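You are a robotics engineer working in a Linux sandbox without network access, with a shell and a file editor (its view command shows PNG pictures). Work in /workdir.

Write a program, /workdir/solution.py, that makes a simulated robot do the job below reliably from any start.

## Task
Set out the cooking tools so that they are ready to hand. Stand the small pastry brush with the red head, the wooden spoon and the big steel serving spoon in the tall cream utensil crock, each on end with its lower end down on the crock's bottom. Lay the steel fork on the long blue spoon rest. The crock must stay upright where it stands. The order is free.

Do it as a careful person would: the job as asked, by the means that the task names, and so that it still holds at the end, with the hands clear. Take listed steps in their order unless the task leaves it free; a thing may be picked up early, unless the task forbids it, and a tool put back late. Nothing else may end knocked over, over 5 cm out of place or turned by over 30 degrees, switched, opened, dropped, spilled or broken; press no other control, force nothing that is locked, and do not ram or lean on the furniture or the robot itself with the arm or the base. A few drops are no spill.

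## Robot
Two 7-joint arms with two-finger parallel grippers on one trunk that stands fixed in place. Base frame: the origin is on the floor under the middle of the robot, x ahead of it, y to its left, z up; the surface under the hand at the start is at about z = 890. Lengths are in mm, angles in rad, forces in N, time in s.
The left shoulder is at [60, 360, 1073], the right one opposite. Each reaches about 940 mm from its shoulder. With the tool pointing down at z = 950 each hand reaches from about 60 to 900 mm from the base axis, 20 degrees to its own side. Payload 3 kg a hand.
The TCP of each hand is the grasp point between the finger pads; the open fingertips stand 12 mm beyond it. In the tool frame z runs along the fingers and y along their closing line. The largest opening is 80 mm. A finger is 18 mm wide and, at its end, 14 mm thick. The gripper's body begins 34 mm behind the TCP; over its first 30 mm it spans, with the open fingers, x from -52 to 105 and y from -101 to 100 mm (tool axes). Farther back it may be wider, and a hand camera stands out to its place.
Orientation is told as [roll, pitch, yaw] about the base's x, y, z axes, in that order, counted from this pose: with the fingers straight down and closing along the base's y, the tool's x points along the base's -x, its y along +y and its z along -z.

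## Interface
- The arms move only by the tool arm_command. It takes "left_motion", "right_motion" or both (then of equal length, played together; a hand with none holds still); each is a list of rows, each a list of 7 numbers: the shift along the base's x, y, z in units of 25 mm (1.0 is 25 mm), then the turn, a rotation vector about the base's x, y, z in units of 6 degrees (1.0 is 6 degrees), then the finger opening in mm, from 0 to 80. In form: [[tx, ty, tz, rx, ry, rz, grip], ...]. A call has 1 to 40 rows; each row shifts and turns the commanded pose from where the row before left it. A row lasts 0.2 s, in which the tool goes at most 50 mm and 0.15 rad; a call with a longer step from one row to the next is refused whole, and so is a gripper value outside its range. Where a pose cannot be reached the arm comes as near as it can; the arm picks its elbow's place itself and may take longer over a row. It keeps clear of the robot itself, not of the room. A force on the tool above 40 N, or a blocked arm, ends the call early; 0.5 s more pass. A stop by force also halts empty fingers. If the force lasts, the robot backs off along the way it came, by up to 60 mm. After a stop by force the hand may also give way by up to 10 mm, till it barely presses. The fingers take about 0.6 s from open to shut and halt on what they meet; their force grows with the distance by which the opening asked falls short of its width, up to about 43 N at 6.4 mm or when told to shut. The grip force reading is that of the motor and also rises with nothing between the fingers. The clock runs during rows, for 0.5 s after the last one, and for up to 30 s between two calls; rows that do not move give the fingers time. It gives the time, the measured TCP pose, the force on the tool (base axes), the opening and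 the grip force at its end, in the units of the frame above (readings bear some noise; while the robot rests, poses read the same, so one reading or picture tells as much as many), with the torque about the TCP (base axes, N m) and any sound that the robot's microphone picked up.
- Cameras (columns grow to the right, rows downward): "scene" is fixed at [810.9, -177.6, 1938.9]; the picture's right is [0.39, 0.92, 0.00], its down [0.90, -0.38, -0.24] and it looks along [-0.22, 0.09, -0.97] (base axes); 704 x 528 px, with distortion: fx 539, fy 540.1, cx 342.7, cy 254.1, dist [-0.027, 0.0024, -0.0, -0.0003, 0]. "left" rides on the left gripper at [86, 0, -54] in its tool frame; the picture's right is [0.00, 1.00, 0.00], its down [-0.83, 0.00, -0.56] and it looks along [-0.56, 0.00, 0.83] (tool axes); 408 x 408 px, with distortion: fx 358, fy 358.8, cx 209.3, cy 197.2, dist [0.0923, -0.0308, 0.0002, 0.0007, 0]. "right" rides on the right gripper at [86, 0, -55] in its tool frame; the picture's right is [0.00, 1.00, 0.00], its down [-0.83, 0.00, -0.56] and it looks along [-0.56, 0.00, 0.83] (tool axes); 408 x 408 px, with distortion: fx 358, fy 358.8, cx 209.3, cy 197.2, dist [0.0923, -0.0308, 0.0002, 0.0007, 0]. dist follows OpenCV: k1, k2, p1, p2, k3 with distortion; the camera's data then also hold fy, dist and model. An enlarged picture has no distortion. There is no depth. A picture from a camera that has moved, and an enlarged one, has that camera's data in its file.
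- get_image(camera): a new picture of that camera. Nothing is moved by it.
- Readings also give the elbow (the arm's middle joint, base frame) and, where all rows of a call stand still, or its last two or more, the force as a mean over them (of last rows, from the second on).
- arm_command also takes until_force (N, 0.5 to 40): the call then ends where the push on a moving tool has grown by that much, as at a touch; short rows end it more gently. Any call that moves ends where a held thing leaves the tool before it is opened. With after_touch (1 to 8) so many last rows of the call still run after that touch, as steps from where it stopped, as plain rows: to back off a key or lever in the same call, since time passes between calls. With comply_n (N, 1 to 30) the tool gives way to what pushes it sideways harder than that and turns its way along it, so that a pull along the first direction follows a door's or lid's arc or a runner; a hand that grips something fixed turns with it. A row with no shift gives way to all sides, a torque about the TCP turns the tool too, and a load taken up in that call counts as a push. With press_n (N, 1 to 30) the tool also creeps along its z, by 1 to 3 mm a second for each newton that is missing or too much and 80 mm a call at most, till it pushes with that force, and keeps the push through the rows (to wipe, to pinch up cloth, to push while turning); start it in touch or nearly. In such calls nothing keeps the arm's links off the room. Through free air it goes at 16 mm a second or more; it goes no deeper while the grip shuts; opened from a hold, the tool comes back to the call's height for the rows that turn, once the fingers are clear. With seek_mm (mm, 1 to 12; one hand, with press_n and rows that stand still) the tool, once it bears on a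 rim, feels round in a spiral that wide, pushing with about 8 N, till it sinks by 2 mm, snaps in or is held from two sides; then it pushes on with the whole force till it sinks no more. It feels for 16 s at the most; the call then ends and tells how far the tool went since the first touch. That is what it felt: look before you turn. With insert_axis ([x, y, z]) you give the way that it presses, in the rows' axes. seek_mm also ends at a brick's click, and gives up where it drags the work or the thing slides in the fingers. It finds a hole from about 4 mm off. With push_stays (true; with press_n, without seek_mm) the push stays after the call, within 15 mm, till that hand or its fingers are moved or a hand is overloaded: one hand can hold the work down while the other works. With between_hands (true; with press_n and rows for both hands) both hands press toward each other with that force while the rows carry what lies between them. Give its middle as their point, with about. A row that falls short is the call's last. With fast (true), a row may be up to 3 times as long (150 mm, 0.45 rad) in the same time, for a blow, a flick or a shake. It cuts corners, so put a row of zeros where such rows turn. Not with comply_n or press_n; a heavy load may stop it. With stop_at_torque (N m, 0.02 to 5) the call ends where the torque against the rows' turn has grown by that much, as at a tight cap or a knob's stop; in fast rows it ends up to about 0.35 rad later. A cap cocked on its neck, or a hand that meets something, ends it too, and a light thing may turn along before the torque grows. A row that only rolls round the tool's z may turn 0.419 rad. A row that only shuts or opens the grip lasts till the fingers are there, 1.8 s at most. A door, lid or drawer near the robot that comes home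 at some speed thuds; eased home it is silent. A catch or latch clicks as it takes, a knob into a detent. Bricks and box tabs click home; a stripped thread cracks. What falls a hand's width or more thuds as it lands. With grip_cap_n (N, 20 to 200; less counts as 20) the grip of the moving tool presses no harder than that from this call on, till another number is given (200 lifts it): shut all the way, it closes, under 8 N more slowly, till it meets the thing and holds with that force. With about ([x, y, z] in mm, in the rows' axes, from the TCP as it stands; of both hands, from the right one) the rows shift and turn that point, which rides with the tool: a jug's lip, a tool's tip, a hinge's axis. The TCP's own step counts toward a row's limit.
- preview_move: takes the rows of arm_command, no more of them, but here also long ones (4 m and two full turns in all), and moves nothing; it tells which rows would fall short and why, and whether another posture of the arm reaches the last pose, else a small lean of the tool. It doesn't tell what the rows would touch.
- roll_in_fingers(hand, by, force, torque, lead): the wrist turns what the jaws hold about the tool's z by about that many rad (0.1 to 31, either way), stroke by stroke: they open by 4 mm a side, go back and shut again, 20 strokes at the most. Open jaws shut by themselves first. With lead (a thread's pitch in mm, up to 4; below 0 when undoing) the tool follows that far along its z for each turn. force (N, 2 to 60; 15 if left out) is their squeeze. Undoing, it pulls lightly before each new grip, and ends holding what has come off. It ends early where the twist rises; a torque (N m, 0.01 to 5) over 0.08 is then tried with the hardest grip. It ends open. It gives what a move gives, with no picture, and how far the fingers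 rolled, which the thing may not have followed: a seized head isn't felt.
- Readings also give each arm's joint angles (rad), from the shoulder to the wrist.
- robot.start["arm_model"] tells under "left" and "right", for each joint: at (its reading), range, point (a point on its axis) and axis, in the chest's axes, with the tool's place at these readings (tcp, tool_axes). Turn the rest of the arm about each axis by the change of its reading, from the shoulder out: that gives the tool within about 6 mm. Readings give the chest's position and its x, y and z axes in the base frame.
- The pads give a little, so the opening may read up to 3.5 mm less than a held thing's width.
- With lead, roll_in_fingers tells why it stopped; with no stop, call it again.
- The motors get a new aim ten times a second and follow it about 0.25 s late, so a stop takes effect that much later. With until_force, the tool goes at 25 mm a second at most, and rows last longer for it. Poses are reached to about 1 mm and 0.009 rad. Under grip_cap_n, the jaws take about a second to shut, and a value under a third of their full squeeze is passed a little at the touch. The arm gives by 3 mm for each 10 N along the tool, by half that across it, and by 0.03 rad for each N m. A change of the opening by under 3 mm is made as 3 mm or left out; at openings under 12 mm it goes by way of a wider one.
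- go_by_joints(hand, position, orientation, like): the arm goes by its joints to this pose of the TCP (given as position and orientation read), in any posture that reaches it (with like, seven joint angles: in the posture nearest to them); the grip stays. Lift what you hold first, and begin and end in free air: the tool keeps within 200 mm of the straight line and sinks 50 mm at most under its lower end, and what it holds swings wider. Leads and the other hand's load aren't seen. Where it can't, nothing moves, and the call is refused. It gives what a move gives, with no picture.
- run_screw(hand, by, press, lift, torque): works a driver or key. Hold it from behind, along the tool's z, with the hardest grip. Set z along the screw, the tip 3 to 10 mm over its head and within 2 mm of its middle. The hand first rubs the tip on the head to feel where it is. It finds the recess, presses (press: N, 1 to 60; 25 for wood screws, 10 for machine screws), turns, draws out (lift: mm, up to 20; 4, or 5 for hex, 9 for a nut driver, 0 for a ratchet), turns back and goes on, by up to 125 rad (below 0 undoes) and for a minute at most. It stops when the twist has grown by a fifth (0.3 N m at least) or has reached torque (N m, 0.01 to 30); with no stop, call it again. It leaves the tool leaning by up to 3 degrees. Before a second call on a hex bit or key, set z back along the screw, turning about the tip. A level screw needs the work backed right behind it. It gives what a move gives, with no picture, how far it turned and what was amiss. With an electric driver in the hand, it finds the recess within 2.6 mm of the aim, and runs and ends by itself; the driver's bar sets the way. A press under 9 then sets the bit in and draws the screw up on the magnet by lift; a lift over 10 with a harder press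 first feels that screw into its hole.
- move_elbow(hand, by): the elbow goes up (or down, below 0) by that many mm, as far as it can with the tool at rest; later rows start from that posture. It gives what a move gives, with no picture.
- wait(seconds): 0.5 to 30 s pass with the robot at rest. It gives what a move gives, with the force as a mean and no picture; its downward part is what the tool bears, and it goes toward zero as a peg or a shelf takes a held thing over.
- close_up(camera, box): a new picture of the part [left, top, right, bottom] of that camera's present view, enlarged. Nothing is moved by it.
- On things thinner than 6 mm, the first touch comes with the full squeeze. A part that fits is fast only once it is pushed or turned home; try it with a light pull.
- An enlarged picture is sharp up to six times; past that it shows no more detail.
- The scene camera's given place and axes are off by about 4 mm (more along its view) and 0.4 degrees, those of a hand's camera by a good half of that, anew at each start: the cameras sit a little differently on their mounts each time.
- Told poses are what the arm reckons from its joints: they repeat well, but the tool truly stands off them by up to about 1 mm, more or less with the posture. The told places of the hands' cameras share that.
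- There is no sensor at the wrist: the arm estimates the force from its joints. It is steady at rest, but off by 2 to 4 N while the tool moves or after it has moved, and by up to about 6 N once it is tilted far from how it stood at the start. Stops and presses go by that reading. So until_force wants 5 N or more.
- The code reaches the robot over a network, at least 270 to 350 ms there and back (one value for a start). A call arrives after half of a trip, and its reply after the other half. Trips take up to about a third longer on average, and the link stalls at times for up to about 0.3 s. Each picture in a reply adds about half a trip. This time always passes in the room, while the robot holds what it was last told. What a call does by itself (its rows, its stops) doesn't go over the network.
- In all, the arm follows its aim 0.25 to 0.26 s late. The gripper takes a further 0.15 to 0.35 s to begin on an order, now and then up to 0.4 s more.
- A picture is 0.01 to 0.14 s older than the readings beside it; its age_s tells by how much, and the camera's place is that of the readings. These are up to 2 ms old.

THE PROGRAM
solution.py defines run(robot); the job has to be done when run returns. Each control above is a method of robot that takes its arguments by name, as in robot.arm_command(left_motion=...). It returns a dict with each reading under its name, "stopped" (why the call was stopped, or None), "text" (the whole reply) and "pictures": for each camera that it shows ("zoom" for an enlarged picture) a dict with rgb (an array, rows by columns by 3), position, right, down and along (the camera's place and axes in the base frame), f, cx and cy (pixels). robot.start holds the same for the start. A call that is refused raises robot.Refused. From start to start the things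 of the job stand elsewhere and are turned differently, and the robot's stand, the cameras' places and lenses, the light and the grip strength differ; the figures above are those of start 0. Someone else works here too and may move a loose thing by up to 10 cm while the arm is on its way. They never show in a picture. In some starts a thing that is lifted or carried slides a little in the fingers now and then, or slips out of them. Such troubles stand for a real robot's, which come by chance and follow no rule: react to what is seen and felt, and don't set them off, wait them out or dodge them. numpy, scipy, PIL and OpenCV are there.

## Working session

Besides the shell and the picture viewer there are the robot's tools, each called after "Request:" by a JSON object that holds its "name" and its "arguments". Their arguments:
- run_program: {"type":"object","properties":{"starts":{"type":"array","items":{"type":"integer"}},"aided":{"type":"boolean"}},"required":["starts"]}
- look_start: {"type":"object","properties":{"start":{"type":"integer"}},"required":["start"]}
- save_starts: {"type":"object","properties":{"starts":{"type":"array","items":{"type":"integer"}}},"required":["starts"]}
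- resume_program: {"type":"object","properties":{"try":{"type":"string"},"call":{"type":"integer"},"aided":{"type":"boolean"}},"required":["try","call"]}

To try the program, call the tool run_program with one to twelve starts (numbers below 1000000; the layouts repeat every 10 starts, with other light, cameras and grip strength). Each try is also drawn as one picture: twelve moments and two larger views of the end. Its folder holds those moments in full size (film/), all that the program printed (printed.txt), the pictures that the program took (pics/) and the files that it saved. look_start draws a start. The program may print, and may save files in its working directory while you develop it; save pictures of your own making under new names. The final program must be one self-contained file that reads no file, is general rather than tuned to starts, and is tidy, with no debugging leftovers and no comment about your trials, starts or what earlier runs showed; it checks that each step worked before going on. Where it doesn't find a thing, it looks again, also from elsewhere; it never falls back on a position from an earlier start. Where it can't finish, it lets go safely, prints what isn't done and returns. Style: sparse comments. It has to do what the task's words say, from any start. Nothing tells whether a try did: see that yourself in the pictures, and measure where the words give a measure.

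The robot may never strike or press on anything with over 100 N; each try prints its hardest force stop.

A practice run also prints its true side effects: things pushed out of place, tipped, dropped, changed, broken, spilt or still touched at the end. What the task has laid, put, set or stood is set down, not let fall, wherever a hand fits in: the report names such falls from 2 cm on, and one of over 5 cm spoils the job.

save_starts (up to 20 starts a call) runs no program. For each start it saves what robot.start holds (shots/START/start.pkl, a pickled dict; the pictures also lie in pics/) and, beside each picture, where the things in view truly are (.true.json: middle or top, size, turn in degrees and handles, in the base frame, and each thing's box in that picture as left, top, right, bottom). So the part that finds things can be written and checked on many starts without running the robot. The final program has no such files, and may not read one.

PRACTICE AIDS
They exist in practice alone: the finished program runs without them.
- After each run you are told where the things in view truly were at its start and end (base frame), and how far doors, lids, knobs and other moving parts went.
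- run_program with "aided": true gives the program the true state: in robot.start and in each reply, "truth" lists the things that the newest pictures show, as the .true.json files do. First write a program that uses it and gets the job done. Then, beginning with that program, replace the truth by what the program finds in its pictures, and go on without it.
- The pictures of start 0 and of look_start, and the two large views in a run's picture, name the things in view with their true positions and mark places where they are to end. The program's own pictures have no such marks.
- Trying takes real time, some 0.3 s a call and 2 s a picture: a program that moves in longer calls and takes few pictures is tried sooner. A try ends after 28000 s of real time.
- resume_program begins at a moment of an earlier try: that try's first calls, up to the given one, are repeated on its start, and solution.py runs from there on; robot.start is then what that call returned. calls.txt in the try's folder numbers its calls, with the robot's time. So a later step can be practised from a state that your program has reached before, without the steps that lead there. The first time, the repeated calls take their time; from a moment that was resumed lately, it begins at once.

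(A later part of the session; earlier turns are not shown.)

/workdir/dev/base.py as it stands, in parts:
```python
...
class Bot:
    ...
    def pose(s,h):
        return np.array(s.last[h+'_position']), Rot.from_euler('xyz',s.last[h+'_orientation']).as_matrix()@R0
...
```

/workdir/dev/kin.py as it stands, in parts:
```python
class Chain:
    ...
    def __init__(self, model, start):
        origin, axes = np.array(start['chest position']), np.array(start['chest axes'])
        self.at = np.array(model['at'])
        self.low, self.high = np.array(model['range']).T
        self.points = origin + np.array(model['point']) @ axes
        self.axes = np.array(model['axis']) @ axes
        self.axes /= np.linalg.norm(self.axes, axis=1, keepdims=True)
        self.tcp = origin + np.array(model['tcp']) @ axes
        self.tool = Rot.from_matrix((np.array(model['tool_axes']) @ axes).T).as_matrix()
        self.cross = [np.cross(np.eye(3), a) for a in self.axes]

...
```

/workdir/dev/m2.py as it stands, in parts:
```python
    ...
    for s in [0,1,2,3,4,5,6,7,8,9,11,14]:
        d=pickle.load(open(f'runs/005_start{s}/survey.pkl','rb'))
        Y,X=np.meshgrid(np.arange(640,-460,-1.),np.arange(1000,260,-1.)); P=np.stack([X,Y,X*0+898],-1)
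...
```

View /workdir/v/a.png

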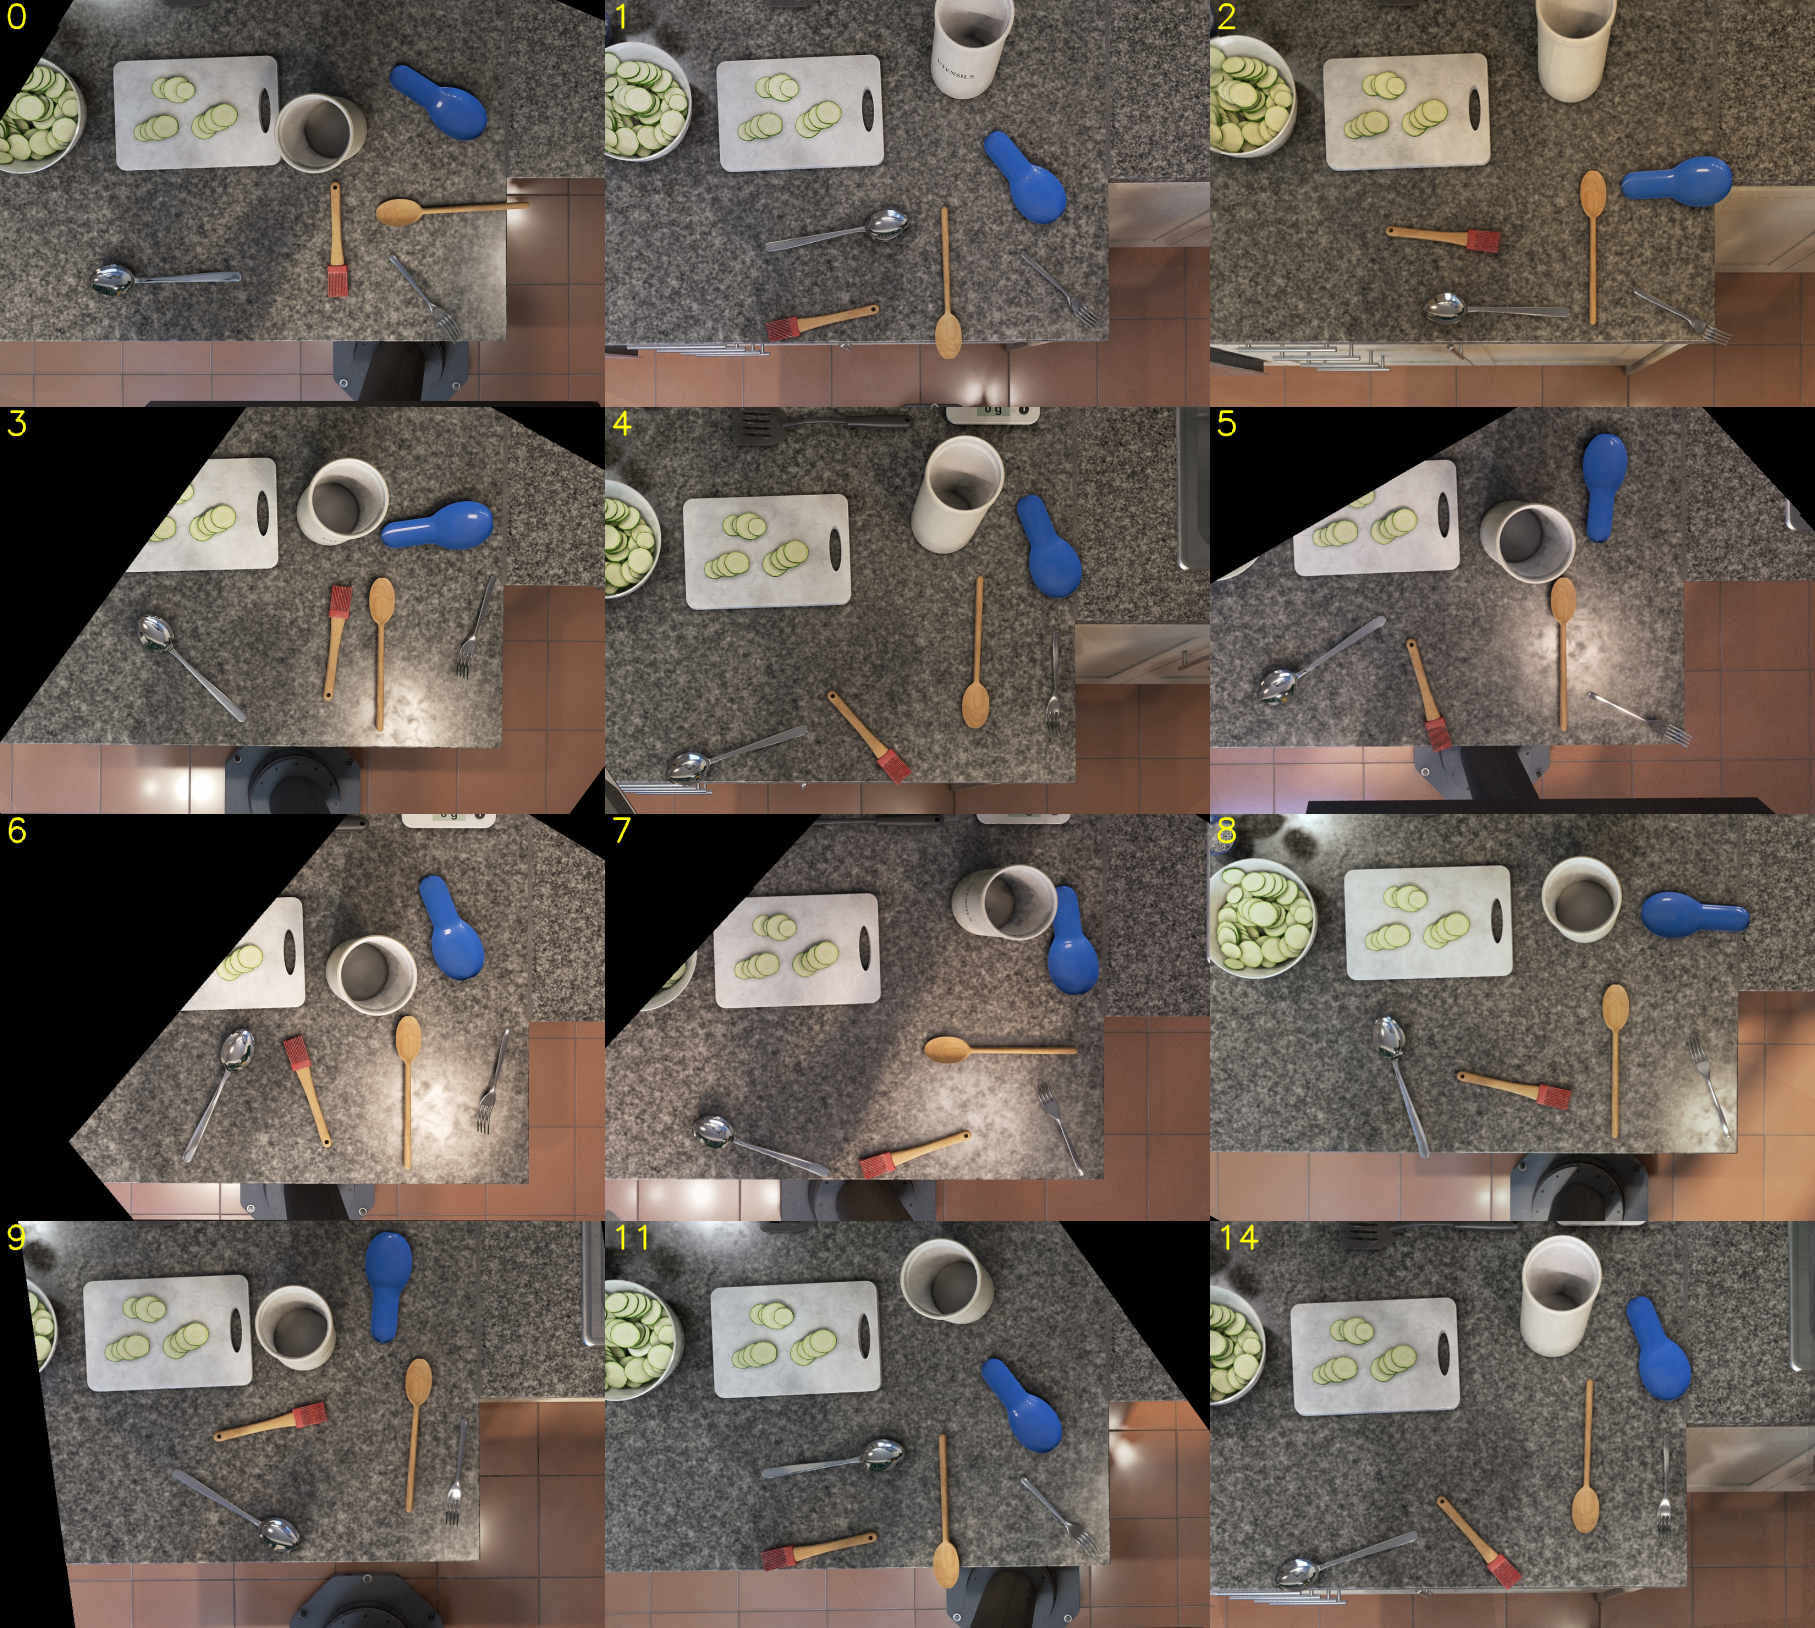

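View /workdir/v/b.png

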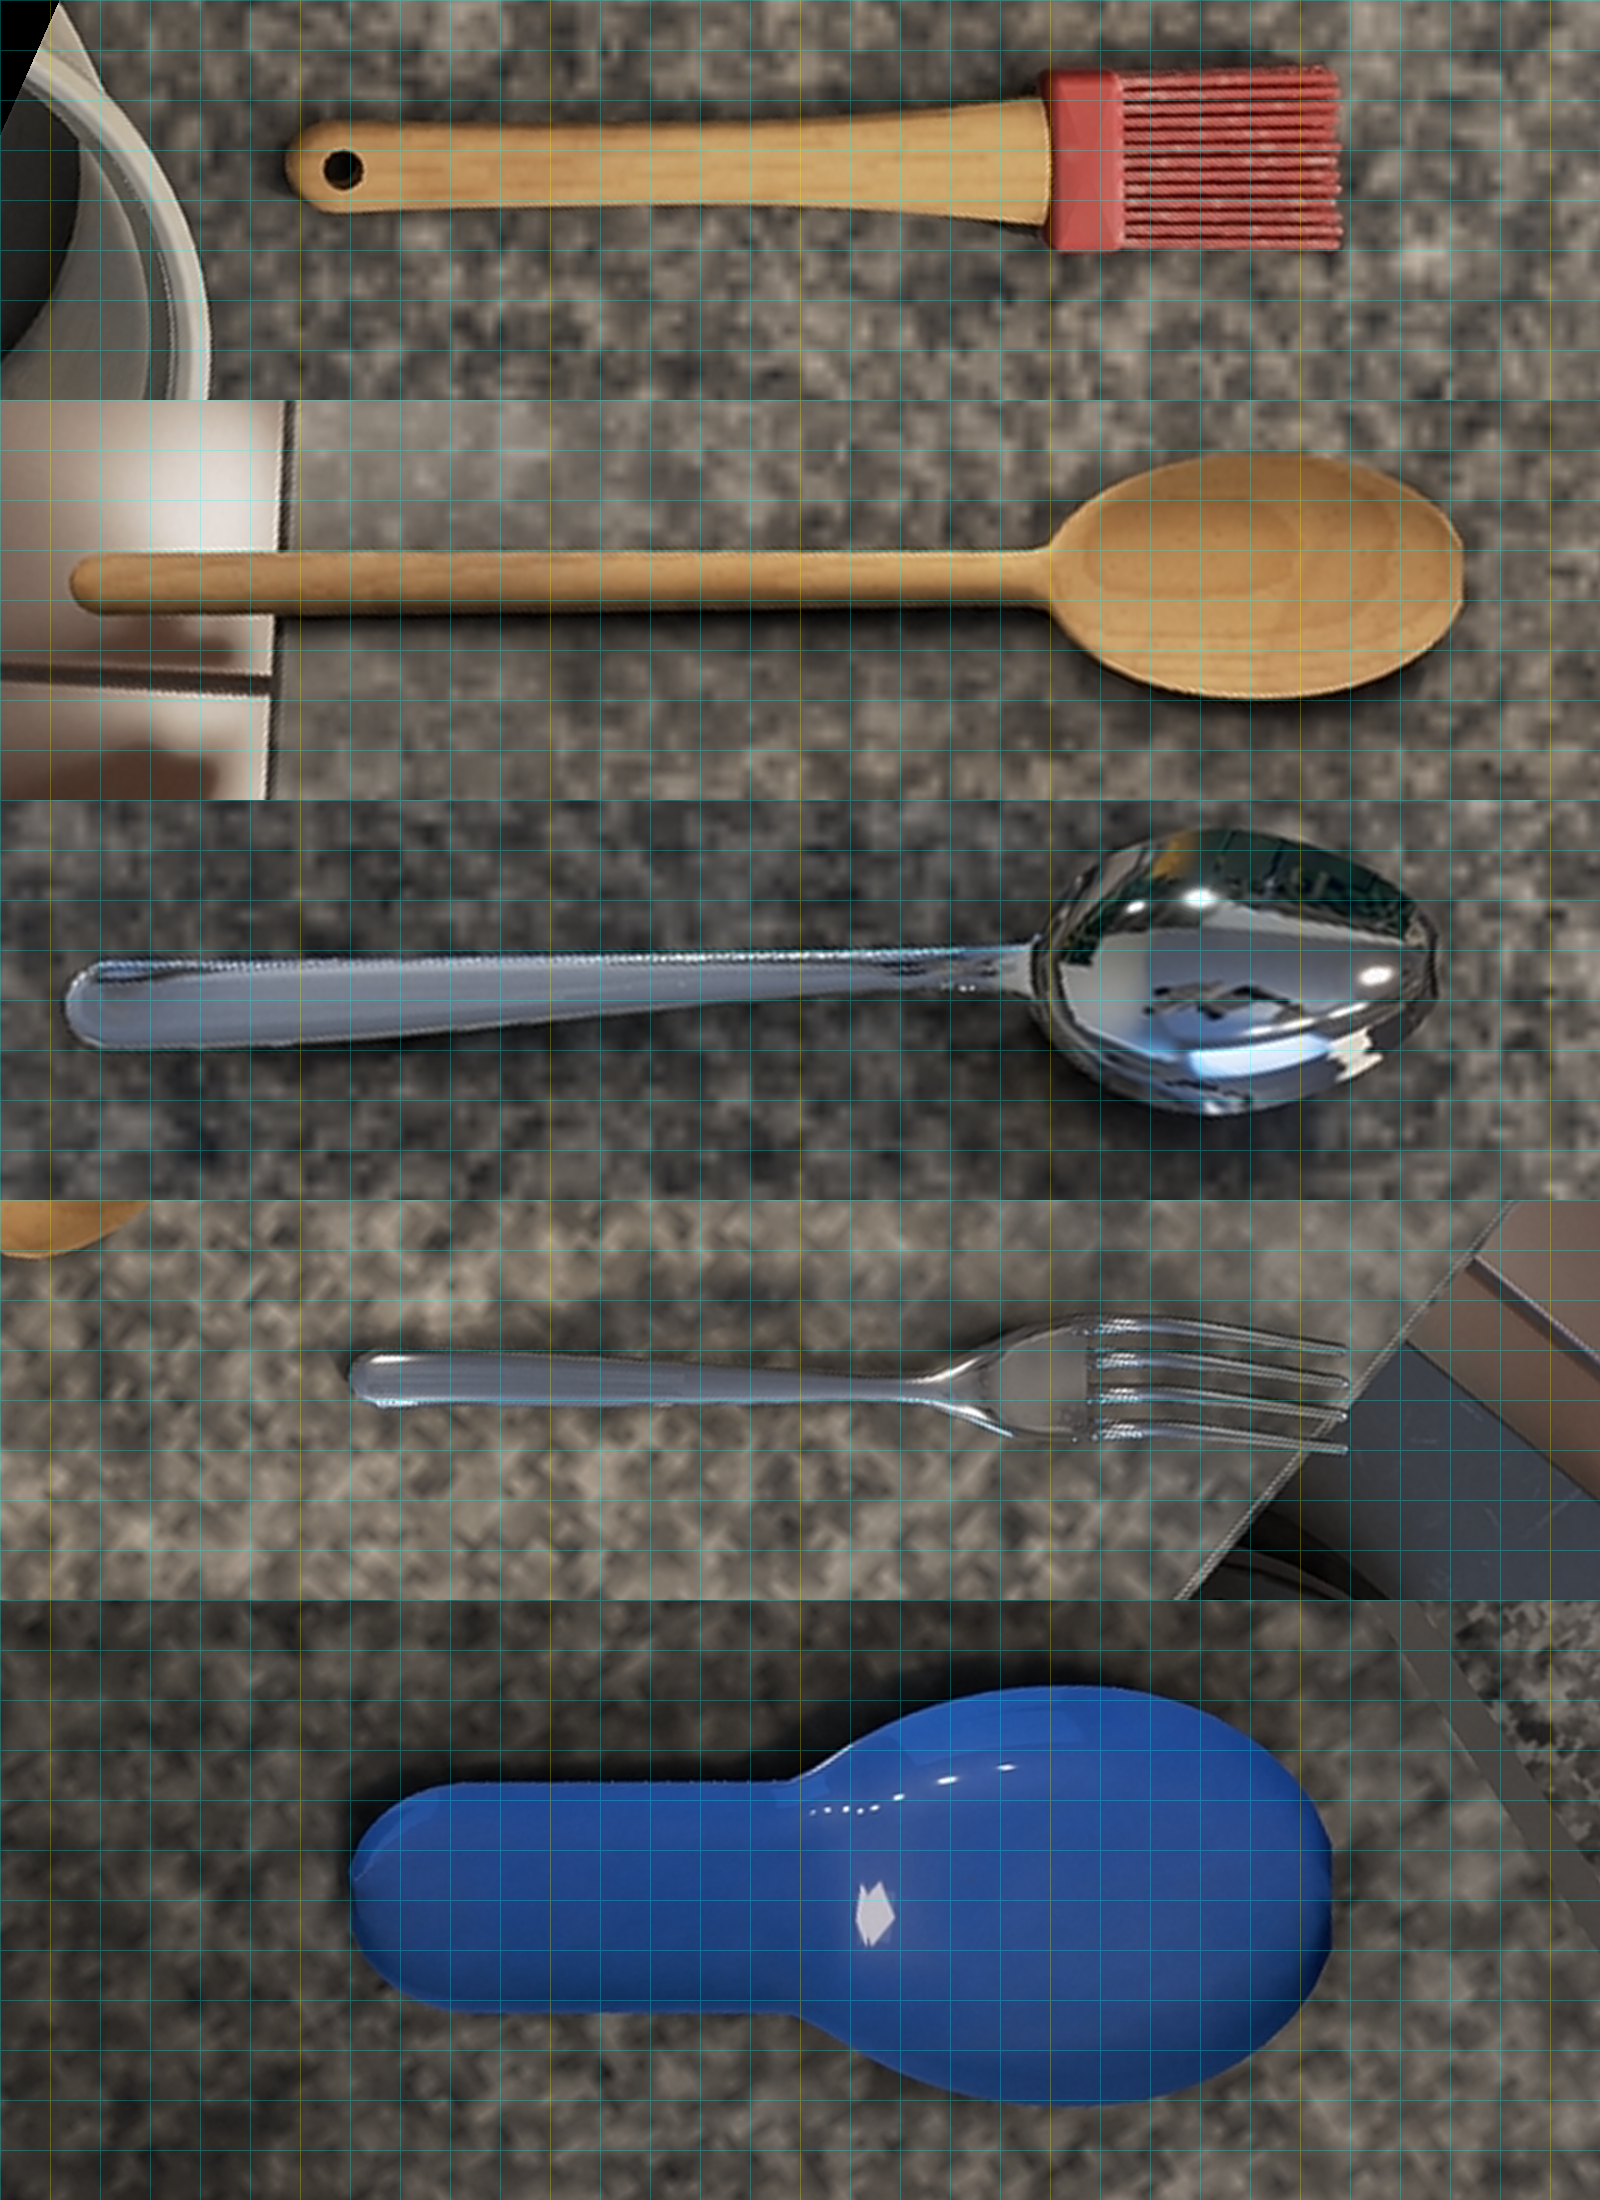

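```bash
cd /workdir; cat > dev/head.py <<'EOF'
"""Stand three cooking tools in the utensil crock and lay the fork on the spoon rest."""
from itertools import product
from types import SimpleNamespace

import cv2
import numpy as np
from scipy.spatial.transform import Rotation as Rot

COUNTER = 890.
CROCK_HEIGHT, CROCK_FLOOR, CROCK_OUTER, CROCK_INNER = 160., 10., 62., 52.
UP = np.array([0., 0., 1.])
DOWNWARD = np.diag([-1., 1., -1.])
BRUSH, WOODEN, SERVING, FORK = 'pastry brush', 'wooden spoon', 'serving spoon', 'fork'
REST, CROCK = 'spoon rest', 'crock'

# Outlines: distance from the handle's end, half width, height of the edge when lying (mm).
OUTLINES = {
    BRUSH: [(0, 1, 5), (2, 5, 5), (6, 8.3, 5), (12, 9.2, 5), (60, 8.2, 5), (90, 8.4, 5), (110, 9.3, 5),
            (150, 12.8, 5), (151, 17, 6), (154, 18, 6), (207, 18, 6), (208, 1, 6)],
    WOODEN: [(0, 1, 6), (2, 4.3, 6), (6, 6.1, 6), (120, 5.9, 6), (188, 5.5, 7), (195, 6.3, 8), (200, 11, 9),
             (208, 16.5, 10), (220, 21.8, 11), (232, 24, 12), (242, 24.3, 12), (254, 22.5, 13),
             (266, 17.5, 13), (275, 11, 14), (279, 5, 14)],
    SERVING: [(0, 1, 2), (2, 5, 2), (7, 8.5, 2), (30, 8.8, 3), (60, 8.3, 6), (100, 6.7, 11), (140, 4.9, 17),
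              (173, 4.1, 20), (184, 4.8, 19), (189, 6.5, 18), (193, 15, 18), (202, 22.5, 18), (212, 26.5, 18),
              (227, 28.3, 18), (242, 26, 18), (255, 20, 19), (264, 13, 19), (269, 5, 19)],
    FORK: [(0, 1, 2), (2, 3.8, 2), (6, 5.4, 2), (40, 5.3, 3), (70, 4, 6), (100, 2.3, 10), (112, 2.3, 10),
           (120, 4, 9), (128, 8, 7), (136, 11, 4), (148, 12.4, 2), (160, 12.2, 2), (172, 11.7, 5),
           (184, 11.1, 12), (196, 10.4, 21)],
    REST: [(0, 4, 22), (3, 12, 24), (10, 19, 24), (22, 23, 23), (89, 23, 18), (100, 31, 18), (115, 38, 18),
           (130, 41.3, 18), (145, 42.2, 18), (160, 40, 18), (175, 34, 18), (187, 24, 18), (196.5, 10, 18)],
}
COLOURS = {BRUSH: [(20, 145, 'wood'), (156, 204, 'red')], WOODEN: [(8, 270, 'wood')],
           SERVING: [(8, 260, 'plain')], FORK: [(8, 190, 'plain')], REST: [(10, 185, 'blue')]}


def turn(axis, degrees):
    return Rot.from_rotvec(np.radians(degrees) * np.asarray(axis, float)).as_matrix()


def unit(v):
    return v / np.linalg.norm(v, axis=-1, keepdims=True)


def level(degrees):
    return np.array([np.cos(np.radians(degrees)), np.sin(np.radians(degrees)), 0.])


def heading(v):
    return float(np.degrees(np.arctan2(v[1], v[0])))


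def wrap(degrees):
    return (degrees + 180) % 360 - 180

EOF
cat > dev/vision.py <<'EOF'

class Shape:
    """Edge and colour samples of a thing in its own frame: x toward the head, z up, origin mid-length."""

    def __init__(self, name):
        self.name = name
        if name == CROCK:
            ring = np.array([level(a) for a in range(0, 361, 5)])
            lines = [ring * CROCK_OUTER + UP * (CROCK_HEIGHT - 3), ring * CROCK_INNER + UP * (CROCK_HEIGHT - 2)]
            self.patches = [('pale', ring[::4] * (CROCK_OUTER + CROCK_INNER) / 2 + UP * CROCK_HEIGHT)]
        else:
            self.table = np.array(OUTLINES[name], float)
            self.length = self.table[-1, 0]
            side = self.table - [self.length / 2, 0, 0]
            lines = [side, side * [1, -1, 1]]
            if name == FORK:
                lines += [side[-5:] * [1, k, 1] for k in (-.78, -.4, -.18, .18, .4, .78)]
            self.patches = [(colour, self.spine(np.linspace(a, b, 12))) for a, b, colour in COLOURS[name]]
        points, tangents, weights = [], [], []
        for i, line in enumerate(lines):
            run = np.r_[0, np.cumsum(np.linalg.norm(np.diff(line, axis=0), axis=1))]
            at = np.arange(0, run[-1], 2.5)
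            even = np.stack([np.interp(at, run, c) for c in line.T], 1)
            points.append((even[1:] + even[:-1]) / 2)
            tangents.append(unit(np.diff(even, axis=0)))
            weights.append(np.full(len(at) - 1, 1. if i < 2 else .4))
        self.points, self.tangents, self.weights = map(np.concatenate, (points, tangents, weights))

    def spine(self, s):
        s = np.asarray(s, float)
        return np.stack([s - self.length / 2, 0 * s, np.interp(s, self.table[:, 0], self.table[:, 2])], -1)

    def half_width(self, s):
        return np.interp(s, self.table[:, 0], self.table[:, 1])


SHAPES = {name: Shape(name) for name in (CROCK, REST, BRUSH, WOODEN, SERVING, FORK)}


def project(camera, points):
    d = np.asarray(points, float) - camera['position']
    depth = np.maximum(d @ camera['along'], 1.)
    x, y = d @ camera['right'] / depth, d @ camera['down'] / depth
    if camera.get('dist') is not None:
        k1, k2, p1, p2, k3 = camera['dist']
        r = np.minimum(x * x + y * y, 1.5)
        gain = 1 + r * (k1 + r * (k2 + r * k3))
        x, y = x * gain + 2 * p1 * x * y + p2 * (r + 2 * x * x), y * gain + p1 * (r + 2 * y * y) + 2 * p2 * x * y
    return np.stack([camera['cx'] + camera['f'] * x, camera['cy'] + camera.get('fy', camera['f']) * y], -1)


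def sample(image, uv, mode=cv2.INTER_LINEAR):
    flat = uv.reshape(-1, 2).astype(np.float32)
    grid = np.pad(flat, ((0, -len(flat) % 1024), (0, 0))).reshape(-1, 1024, 2)
    out = cv2.remap(image, grid, None, mode).reshape(len(grid) * 1024, -1)[:len(flat)]
    return out.reshape(uv.shape[:-1] + image.shape[2:])


class View:
    """Pictures from one viewpoint, redrawn from straight above as edge directions and colour classes."""
    BINS = 16

    def __init__(self, pictures, low, high, height, scale=.8):
        eye = np.asarray(pictures[0]['position'], float)
        self.low, self.high, self.height, self.scale = np.array(low[:2]), np.array(high[:2]), height, scale
        self.camera = dict(position=eye, right=np.array([0., 1, 0]), down=np.array([1., 0, 0]), along=-UP,
                           f=(eye[2] - height) / scale, cx=(eye[1] - low[1]) / scale, cy=(eye[0] - low[0]) / scale)
        x, y = np.mgrid[low[0]:high[0]:scale, low[1]:high[1]:scale]
        ground = np.stack([x, y, np.full_like(x, height)], -1)
        self.rgb = np.zeros(x.shape + (3,), np.uint8)
        seen = np.zeros(x.shape, bool)
        for picture in pictures:
            uv = project(picture, ground).astype(np.float32)
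            free = picture.get('free', np.ones(picture['rgb'].shape[:2], np.uint8))
            inside = cv2.remap(cv2.erode(free, np.ones((3, 3)), borderValue=0), uv, None, cv2.INTER_NEAREST) > 0
            self.rgb[inside] = cv2.remap(picture['rgb'], uv, None, cv2.INTER_CUBIC)[inside]
            seen |= inside
        self.seen = cv2.erode(seen.astype(np.float32), np.ones((5, 5)))
        log = np.log(cv2.GaussianBlur(self.rgb.astype(np.float32), (0, 0), .6) + 12)
        light, warm, rosy = log.mean(2), log[..., 0] - log[..., 2], log[..., 0] - log[..., 1]
        self.edges = self.edge_field(light, warm, rosy, seen)
        self.colours = self.colour_classes(light, warm, rosy, seen)
        self.responses = None

    def edge_field(self, light, warm, rosy, seen):
        xx = yy = xy = 0
        for channel in (light, 1.5 * cv2.GaussianBlur(warm, (0, 0), .8), 1.5 * cv2.GaussianBlur(rosy, (0, 0), .8)):
            gx, gy = cv2.Scharr(channel, -1, 1, 0), cv2.Scharr(channel, -1, 0, 1)
            xx, yy, xy = xx + gx * gx, yy + gy * gy, xy + gx * gy
        tensor = cv2.GaussianBlur(np.dstack([yy - xx, -2 * xy, xx + yy]), (0, 0), .7)
        grain = np.median(tensor[..., 2][seen]) if seen.any() else 1.
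        return tensor[..., :2] / (tensor[..., 2:] + 1.5 * grain + 1e-6) * self.seen[..., None]

    def colour_classes(self, light, warm, rosy, seen):
        light, warm, rosy = (cv2.GaussianBlur(c, (0, 0), 1.2) for c in (light, warm, rosy))
        grey = seen & (np.abs(warm - .15) < .3)
        if grey.any():
            light, warm, rosy = (c - np.median(c[grey]) for c in (light, warm, rosy))

        def above(value, limit, soft=.08):
            return np.clip((value - limit) / soft + .5, 0, 1)
        classes = dict(wood=above(warm, .3) * above(warm - 1.6 * rosy, .05), blue=above(-warm, .6),
                       red=above(rosy, .35) * above(rosy - .75 * warm, 0), pale=above(light, .15, .3) * above(.3, abs(warm)))
        classes['plain'] = above(.25, warm) * above(.2, rosy) * (1 - classes['blue'])
        return {name: (value * self.seen).astype(np.float32) for name, value in classes.items()}

    def evidence(self, shape, p, R):
        """Edge agreement and visibility of each outline sample, for poses p (n, 3) and R (n, 3, 3)."""
        points = p[:, None] + shape.points @ R.transpose(0, 2, 1)
        uv = project(self.camera, points)
        t = unit(project(self.camera, points + shape.tangents @ R.transpose(0, 2, 1)) - uv)
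        edge = sample(self.edges, uv)
        agree = edge[..., 0] * (t[..., 0] ** 2 - t[..., 1] ** 2) + edge[..., 1] * 2 * t[..., 0] * t[..., 1]
        return agree, sample(self.seen, uv)

    def colour_match(self, shape, p, R):
        matches = []
        for colour, points in shape.patches:
            uv = project(self.camera, p + points @ R.T)
            matches.append((sample(self.colours[colour], uv).sum() + .5) / (sample(self.seen, uv).sum() + 1))
        return min(matches)

    def line_responses(self):
        if self.responses is None:
            small = cv2.resize(self.edges, None, fx=self.scale / 1.25, fy=self.scale / 1.25, interpolation=cv2.INTER_AREA)
            v, u = np.mgrid[-7:8, -7:8]
            self.responses = []
            for a in np.arange(self.BINS) * np.pi / self.BINS:
                along, across = u * np.cos(a) + v * np.sin(a), v * np.cos(a) - u * np.sin(a)
                kernel = np.exp(-.5 * (along / 3.5) ** 2 - .5 * (across / .55) ** 2)
                line = cv2.filter2D(small @ np.float32([np.cos(2 * a), np.sin(2 * a)]), -1, kernel / kernel.sum())
                self.responses.append(cv2.dilate(line, cv2.getStructuringElement(cv2.MORPH_ELLIPSE, (5, 5))))
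        return self.responses

    def candidates(self, shape, base, low, high, count=10, step=3.):
        """The likeliest (x, y, yaw) of a thing that lies at height base, its middle between low and high."""
        pad = 50
        x, y = np.mgrid[low[0] - pad * step:high[0] + pad * step:step, low[1] - pad * step:high[1] + pad * step:step]
        rows, columns = x.shape[0] - 2 * pad, x.shape[1] - 2 * pad
        grids, layers = {}, {}

        def shifted(kind, point):
            z = 6 * round(point[2] / 6)
            if z not in grids:
                grids[z] = project(self.camera, np.stack([x, y, np.full_like(x, base + z)], -1)).astype(np.float32)
            if (kind, z) not in layers:
                image, zoom = (self.colours[kind], 1) if kind in self.colours else (self.line_responses()[kind], self.scale / 1.25)
                layers[kind, z] = cv2.remap(image, (grids[z] + .5) * zoom - .5, None, cv2.INTER_LINEAR)
            i, j = pad + round(point[0] / step), pad + round(point[1] / step)
            return layers[kind, z][i:i + rows, j:j + columns]
        best, best_yaw = np.full((rows, columns), -9., np.float32), np.zeros((rows, columns))
        strong = np.flatnonzero(shape.weights == 1)[::3]
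        found = []
        for yaw in [0] if shape.name == CROCK else range(0, 360, 3):
            R = turn(UP, yaw)
            score = np.zeros((rows, columns), np.float32)
            for point, t in zip(shape.points[strong] @ R.T, shape.tangents[strong] @ R.T):
                score += shifted(round(np.arctan2(t[0], t[1]) / np.pi * self.BINS) % self.BINS, point)
            score /= len(strong)
            for colour, points in shape.patches:
                score += sum(shifted(colour, point) for point in points[::2] @ R.T) * (.6 / len(points) / len(shape.patches))
            for _ in range(3):
                i, j = np.unravel_index(score.argmax(), score.shape)
                found.append((float(score[i, j]), low[0] + i * step, low[1] + j * step, yaw))
                score[max(i - 5, 0):i + 6, max(j - 5, 0):j + 6] = -9
        kept = []
        for _, *pose in sorted(found, reverse=True):
            if all(np.hypot(pose[0] - k[0], pose[1] - k[1]) > 12 or abs(wrap(pose[2] - k[2])) > 10 for k in kept):
                kept.append(pose)
                if len(kept) == count:
                    break
        return kept

    def refine(self, shape, base, x, y, yaw):
        spin = 0 if shape.name == CROCK else 1
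        p = np.array([x, y, base], float)
        for along, across, angle, n in ((8, 4, 3, 4), (2, .8, .6, 2), (.6, .3, .2, 1)):
            k = np.arange(-n, n + 1) / n
            moves = np.array(list(product(k * (along if spin else across), k * across, np.unique(k * angle * spin))))
            ps, yaws = p + moves[:, :1] * level(yaw) + moves[:, 1:2] * level(yaw + 90), yaw + moves[:, 2]
            agree, seen = self.evidence(shape, ps, turn(UP, yaws[:, None]))
            i = (agree @ shape.weights).argmax()
            p, yaw = ps[i], float(yaws[i])
        share = seen[i] @ shape.weights / shape.weights.sum()
        edge = agree[i] @ shape.weights / shape.weights.sum() / max(share, .7)
        colour = self.colour_match(shape, p, turn(UP, yaw))
        return SimpleNamespace(name=shape.name, p=p, yaw=wrap(yaw), edge=edge, colour=colour, share=share,
                               score=edge * min(1, .2 + colour))

    def find(self, name, base, low, high):
        shape = SHAPES[name]
        found = [self.refine(shape, base, *pose) for pose in self.candidates(shape, base, low, high)]
        return sorted(found, key=lambda thing: -thing.score)

EOF
cat > dev/t1.py <<'EOF'
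exec(open('dev/head.py').read()); exec(open('dev/vision.py').read())
import pickle,time,sys
CR={0:(770,40),1:(884,-9),2:(880,-10),3:(807,45),4:(808,18),5:(770,90),6:(720,-10),7:(837,-53),8:(825,-43),9:(790,95)}
for s in [0,1,2,3,4,5,6,7,8,9,11,14]:
    d=pickle.load(open(f'runs/005_start{s}/survey.pkl','rb')); T={t['name']:t for t in d['truth']}
    t0=time.time(); v=View(d['pics'],(230,-500),(1130,700),898); o=f'{s:2d}'
    for n in SHAPES:
        f=v.find(n,890,(280,-430),(980,620)); b=f[0]
        c,yaw=(CR[s%10],0) if n==CROCK else (T[n]['centre'][:2],T[n]['yaw'])
        other=[g.score for g in f if np.linalg.norm(g.p-b.p)>25 or abs(wrap(g.yaw-b.yaw))>20]
        o+=f' |{n[:4]} {b.p[0]-c[0]:3.0f},{b.p[1]-c[1]:3.0f},{wrap(b.yaw-yaw):2.0f} {b.edge:.2f} {b.colour:.1f} /{max(other+[0]):.2f}'
    print(o,f'{time.time()-t0:.0f}s')
    if s==4:
        e=np.linalg.norm(v.edges,axis=2); cv2.imwrite('v/a.png',np.dstack([v.colours['blue'],v.colours['wood'],v.colours['red']])*120+e[...,None]*200)
EOF
python3 dev/t1.py
```

```text
 0 |croc  -4, -8, 0 0.60 0.9 /0.30 |spoo  -4, -8,-0 0.96 0.9 /0.40 |past  -3, -7, 1 0.88 1.0 /0.13 |wood  -4, -7, 0 0.91 1.0 /0.57 |serv  -4, -9, 0 0.82 1.0 /0.43 |fork  -5, -7, 0 0.76 1.0 /0.60 3s
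 1 |croc  -2, -2, 0 0.38 0.8 /0.24 |spoo  -2, -4, 2 0.79 1.0 /0.33 |past  -2, -8, 0 0.86 0.9 /0.12 |wood  -0, -6, 1 0.88 1.0 /0.55 |serv  -3, -6, 1 0.80 1.0 /0.53 |fork -108,636,46 0.73 0.8 /0.73 3s
 2 |croc  -3, -5, 0 0.38 0.8 /0.27 |spoo  -3, -4, 1 0.77 1.0 /0.35 |past  -1, -5, 1 0.87 1.0 /0.17 |wood  -1, -6, 0 0.92 1.0 /0.52 |serv  -1, -7, 0 0.76 1.0 /0.62 |fork -90,675,28 0.74 1.0 /0.68 3s
 3 |croc   1, -4, 0 0.48 1.0 /0.16 |spoo   0, -7,-0 0.86 1.0 /0.40 |past  -0, -2,-0 0.84 1.0 /0.13 |wood  -0, -2,-0 0.92 1.0 /0.58 |serv   3,  0,-1 0.78 1.0 /0.42 |fork  -1, -4,-1 0.80 1.0 /0.60 3s
 4 |croc -11,  5, 0 0.42 0.8 /0.26 |spoo -14,  7, 4 0.76 1.0 /0.34 |past -10,  6, 0 0.88 1.0 /0.12 |wood -12,  5,-0 0.90 1.0 /0.52 |serv -11,  6, 0 0.77 1.0 /0.51 |fork -10,  6, 0 0.69 1.0 /0.64 3s
 5 |croc  -1, -2, 0 0.57 0.8 /0.11 |spoo   5,  2,-2 0.91 1.0 /0.34 |past  -1, -2, 1 0.87 1.0 /0.14 |wood   1, -2, 0 0.90 1.0 /0.55 |serv  -2, -2, 0 0.72 1.0 /0.39 |fork   1, -3, 1 0.71 1.0 /0.54 3s
 6 |croc  -6, -2, 0 0.54 1.0 /0.00 |spoo  -7, -2, 2 0.85 0.9 /0.32 |past  -5, -1, 0 0.83 0.9 /0.13 |wood  -6, -1, 0 0.88 0.9 /0.49 |serv  -5, -1,-0 0.85 1.0 /0.45 |fork  -6, -2,-0 0.78 1.0 /0.58 3s
 7 |croc   1,  1, 0 0.48 0.8 /0.13 |spoo   3,  5, 0 0.64 0.9 /0.29 |past   2,  0, 1 0.80 1.0 /0.12 |wood   2,  3,-1 0.89 1.0 /0.51 |serv   2,  2, 0 0.78 1.0 /0.41 |fork   1,  2, 1 0.67 1.0 /0.61 3s
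 8 |croc  -1,  2, 0 0.60 1.0 /0.29 |spoo  -0,  4,-1 0.95 1.0 /0.34 |past   1,  5, 0 0.89 1.0 /0.13 |wood   1,  3,-0 0.92 1.0 /0.54 |serv   3,  4, 0 0.77 1.0 /0.40 |fork   0,  3, 0 0.72 1.0 /0.54 3s
 9 |croc  -4, -5, 0 0.56 1.0 /0.17 |spoo   2, -5, 1 0.91 1.0 /0.36 |past  -2, -5, 0 0.87 1.0 /0.13 |wood  -0, -7, 1 0.92 1.0 /0.52 |serv  -3, -8, 1 0.78 1.0 /0.46 |fork   2, -8, 0 0.72 1.0 /0.55 3s
11 |croc -11,  3, 0 0.53 0.9 /0.29 |spoo -10, -2,-1 0.96 1.0 /0.37 |past -17,  1, 1 0.85 0.9 /0.14 |wood -13, -2, 1 0.93 1.0 /0.54 |serv -16, -0, 1 0.84 1.0 /0.42 |fork -11, -3, 0 0.78 1.0 /0.63 3s
14 |croc   8, -2, 0 0.37 0.8 /0.25 |spoo   7, -2, 3 0.78 1.0 /0.35 |past   5, -3, 1 0.89 1.0 /0.14 |wood   6, -4, 0 0.90 1.0 /0.53 |serv   2, -2, 1 0.78 1.0 /0.58 |fork -191,755,88 0.73 1.0 /0.72 2s[ WARN:0@14.228] global loadsave.cpp:1063 imwrite_ Unsupported depth image for selected encoder is fallbacked to CV_8U.
```

```bash
cd /workdir; cat > dev/fit.py <<'EOF'
exec(open('dev/head.py').read()); exec(open('dev/vision.py').read())
import pickle,time,sys,glob
from scipy.optimize import minimize
CR={0:(770,40),1:(884,-9),2:(880,-10),3:(807,45),4:(808,18),5:(770,90),6:(720,-10),7:(837,-53),8:(825,-43),9:(790,95)}
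T0={t['name']:t for t in pickle.load(open('runs/005_start0/survey.pkl','rb'))['truth']}
def views(n):
    out=[]
    for s in [0,1,2,3,4,5,6,7,8,9,11,14]:
        d=pickle.load(open(f'runs/005_start{s}/survey.pkl','rb')); T={t['name']:t for t in d['truth']}
        c=np.array(CR[s%10] if n==CROCK else T[n]['centre'][:2],float)
        v=View(d['pics'],c-190,c+190,1048 if n==CROCK else 898); out.append([v,v.find(n,890,c-25,c+25)[0],None])
    fs=glob.glob(f'runs/003_start0/h?_{n.replace(" ","_")}.pkl')+(glob.glob('runs/004_start0/rest?.pkl') if n==REST else [])
    for f in fs:
        p=list(pickle.load(open(f,'rb'))['pictures'].values()); c=np.array(T0[n]['centre'][:2])
        v=View(p,c-190,c+190,898); out.append([v,v.find(n,890,c-25,c+25)[0],c])
    return out
V=views(CROCK)
for z in (160,157,154):
  row=[]
  for r in np.arange(48,67,1.):
    ring=np.array([level(a) for a in range(0,360,5)]); sh=SimpleNamespace(points=ring*r+UP*z,tangents=np.cross(UP,ring))
    row.append(np.mean([v.evidence(sh,b.p[None],np.eye(3)[None])[0].mean() for v,b,_ in V]))
  print(z,np.round(row,2))
for n in (REST,SERVING,FORK,WOODEN,BRUSH):
    V=views(n); tab=np.array(OUTLINES[n],float); tab0=tab.copy()
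    def score(tab):
        OUTLINES[n]=tab; sh=Shape(n); tot=0
        for v,b,c in V:
            a,_=v.evidence(sh,b.p[None],turn(UP,b.yaw)[None]); tot+=(a[0]@sh.weights)/sh.weights.sum()*(1 if c is None else 3)
        slope=np.diff(tab[:,2]-tab0[:,2])/np.sqrt(np.diff(tab[:,0])+3)
        return tot-.03*np.sum(slope**2)-.01*np.sum((tab-tab0)[:,:2]**2)
    for it in range(5):
        best=score(tab)
        moves=[]
        for i in range(len(tab)):
            for j,dl in ((1,.4),(2,1.),(0,.7)):
                if j==0 and i==0: continue
                m=np.zeros_like(tab); m[i,j]=dl; moves.append(m)
            m=np.zeros_like(tab); m[:,2]=np.exp(-.5*((tab[:,0]-tab[i,0])/25)**2); moves.append(m)
        for m in moves:
            for sg in (1,-1):
                while True:
                    t2=tab+sg*m
                    if (np.diff(t2[:,0])<=0).any(): break
                    s=score(t2)
                    if s>best: best,tab=s,t2
                    else: break
        OUTLINES[n]=tab; sh=Shape(n)
        for x in V: x[1]=x[0].refine(sh,890,*x[1].p[:2],x[1].yaw)
    print(n,[tuple(np.round(r,1).tolist()) for r in tab]); print(np.round([b.edge for _,b,_ in V],2),[np.round(b.p[:2]-c,1).tolist() for _,b,c in V if c is not None])
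EOF
time python3 dev/fit.py
```

```text
160 [0.07 0.09 0.11 0.15 0.2  0.22 0.26 0.36 0.47 0.51 0.49 0.49 0.56 0.64
 0.66 0.58 0.39 0.22 0.1 ]
157 [0.06 0.08 0.1  0.15 0.22 0.25 0.31 0.42 0.5  0.51 0.41 0.32 0.41 0.6
 0.69 0.65 0.5  0.31 0.15]
154 [0.06 0.08 0.1  0.16 0.24 0.33 0.41 0.45 0.46 0.42 0.35 0.3  0.34 0.48
 0.6  0.64 0.57 0.43 0.25]
spoon rest [(0.0, 4.4, 20.0), (2.3, 12.4, 21.0), (10.0, 19.4, 23.0), (21.3, 24.2, 23.0), (88.3, 25.0, 18.0), (100.0, 32.2, 18.0), (114.3, 39.2, 18.0), (130.0, 42.9, 18.0), (145.0, 43.8, 18.0), (160.7, 41.6, 18.0), (175.7, 35.2, 18.0), (187.0, 24.4, 19.0), (195.8, 9.2, 19.0)]
[0.94 0.93 0.85 0.87 0.91 0.66 0.93 0.77 0.88 0.9  0.91 0.91 0.72 0.67
 0.65 0.51 0.41 0.55] [[-3.5, -1.2], [-0.3, -2.8], [-0.7, -3.1], [1.8, -4.9], [-14.3, -4.8], [1.7, -4.7]]
serving spoon [(0.0, 1.4, 5.0), (2.0, 5.8, 5.0), (7.0, 8.9, 3.9), (30.0, 8.4, 3.0), (60.0, 7.5, 5.1), (100.0, 5.9, 11.0), (140.0, 4.5, 17.0), (173.0, 3.7, 20.3), (184.0, 4.8, 19.5), (189.0, 6.5, 18.7), (193.0, 15.0, 18.7), (202.0, 22.5, 17.9), (212.0, 27.3, 18.0), (227.0, 29.1, 17.8), (242.0, 26.0, 18.5), (255.0, 20.4, 19.2), (264.0, 13.4, 19.1), (269.0, 5.0, 19.1)]
[0.81 0.79 0.76 0.79 0.81 0.73 0.86 0.81 0.76 0.77 0.83 0.78 0.77 0.76] [[1.0, -2.0], [1.2, -1.0]]
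fork [(0.0, 1.0, 1.0), (2.0, 4.2, 1.0), (6.0, 5.4, 1.0), (40.0, 4.5, 2.8), (70.0, 4.0, 6.5), (100.0, 2.3, 10.0), (112.0, 2.3, 10.9), (120.0, 4.8, 10.7), (128.0, 8.0, 8.5), (136.0, 10.6, 5.4), (148.0, 12.4, 2.2), (160.7, 12.2, 0.1), (172.0, 11.7, 5.0), (184.0, 11.1, 12.0), (196.0, 10.8, 21.0)]
[0.8  0.78 0.82 0.82 0.71 0.77 0.85 0.76 0.84 0.74 0.8  0.65 0.68 0.75] [[0.8, 1.8], [-0.2, 1.6]]
wooden spoon [(0.0, 1.4, 8.0), (1.3, 4.7, 7.0), (6.0, 6.5, 5.0), (120.0, 5.9, 6.0), (188.0, 5.5, 6.9), (195.7, 5.9, 7.8), (200.0, 11.0, 8.7), (208.0, 17.3, 10.6), (220.0, 21.8, 11.3), (232.0, 23.6, 11.9), (242.0, 23.9, 11.7), (254.0, 22.5, 11.5), (266.7, 17.9, 11.5), (275.0, 11.8, 12.6), (279.0, 5.4, 12.7)]
[0.92 0.89 0.9  0.92 0.89 0.92 0.91 0.91 0.92 0.91 0.92 0.9  0.82 0.88] [[-0.2, 0.6], [-0.1, 2.0]]
pastry brush [(0.0, 1.8, 9.0), (2.0, 5.8, 9.0), (6.0, 8.7, 8.9), (12.0, 8.8, 7.6), (60.0, 7.8, 6.4), (90.0, 8.0, 6.7), (110.0, 8.9, 6.0), (148.6, 12.8, 6.2), (150.3, 17.4, 6.2), (153.3, 18.8, 6.1), (208.4, 17.6, 5.0), (209.4, 1.0, 5.0)]
[0.88 0.9  0.87 0.88 0.91 0.88 0.88 0.87 0.91 0.91 0.85 0.91 0.87 0.88] [[2.2, -1.4], [1.5, -2.0]]
real	0m41.563s
user	0m41.332s
sys	0m1.669s
```

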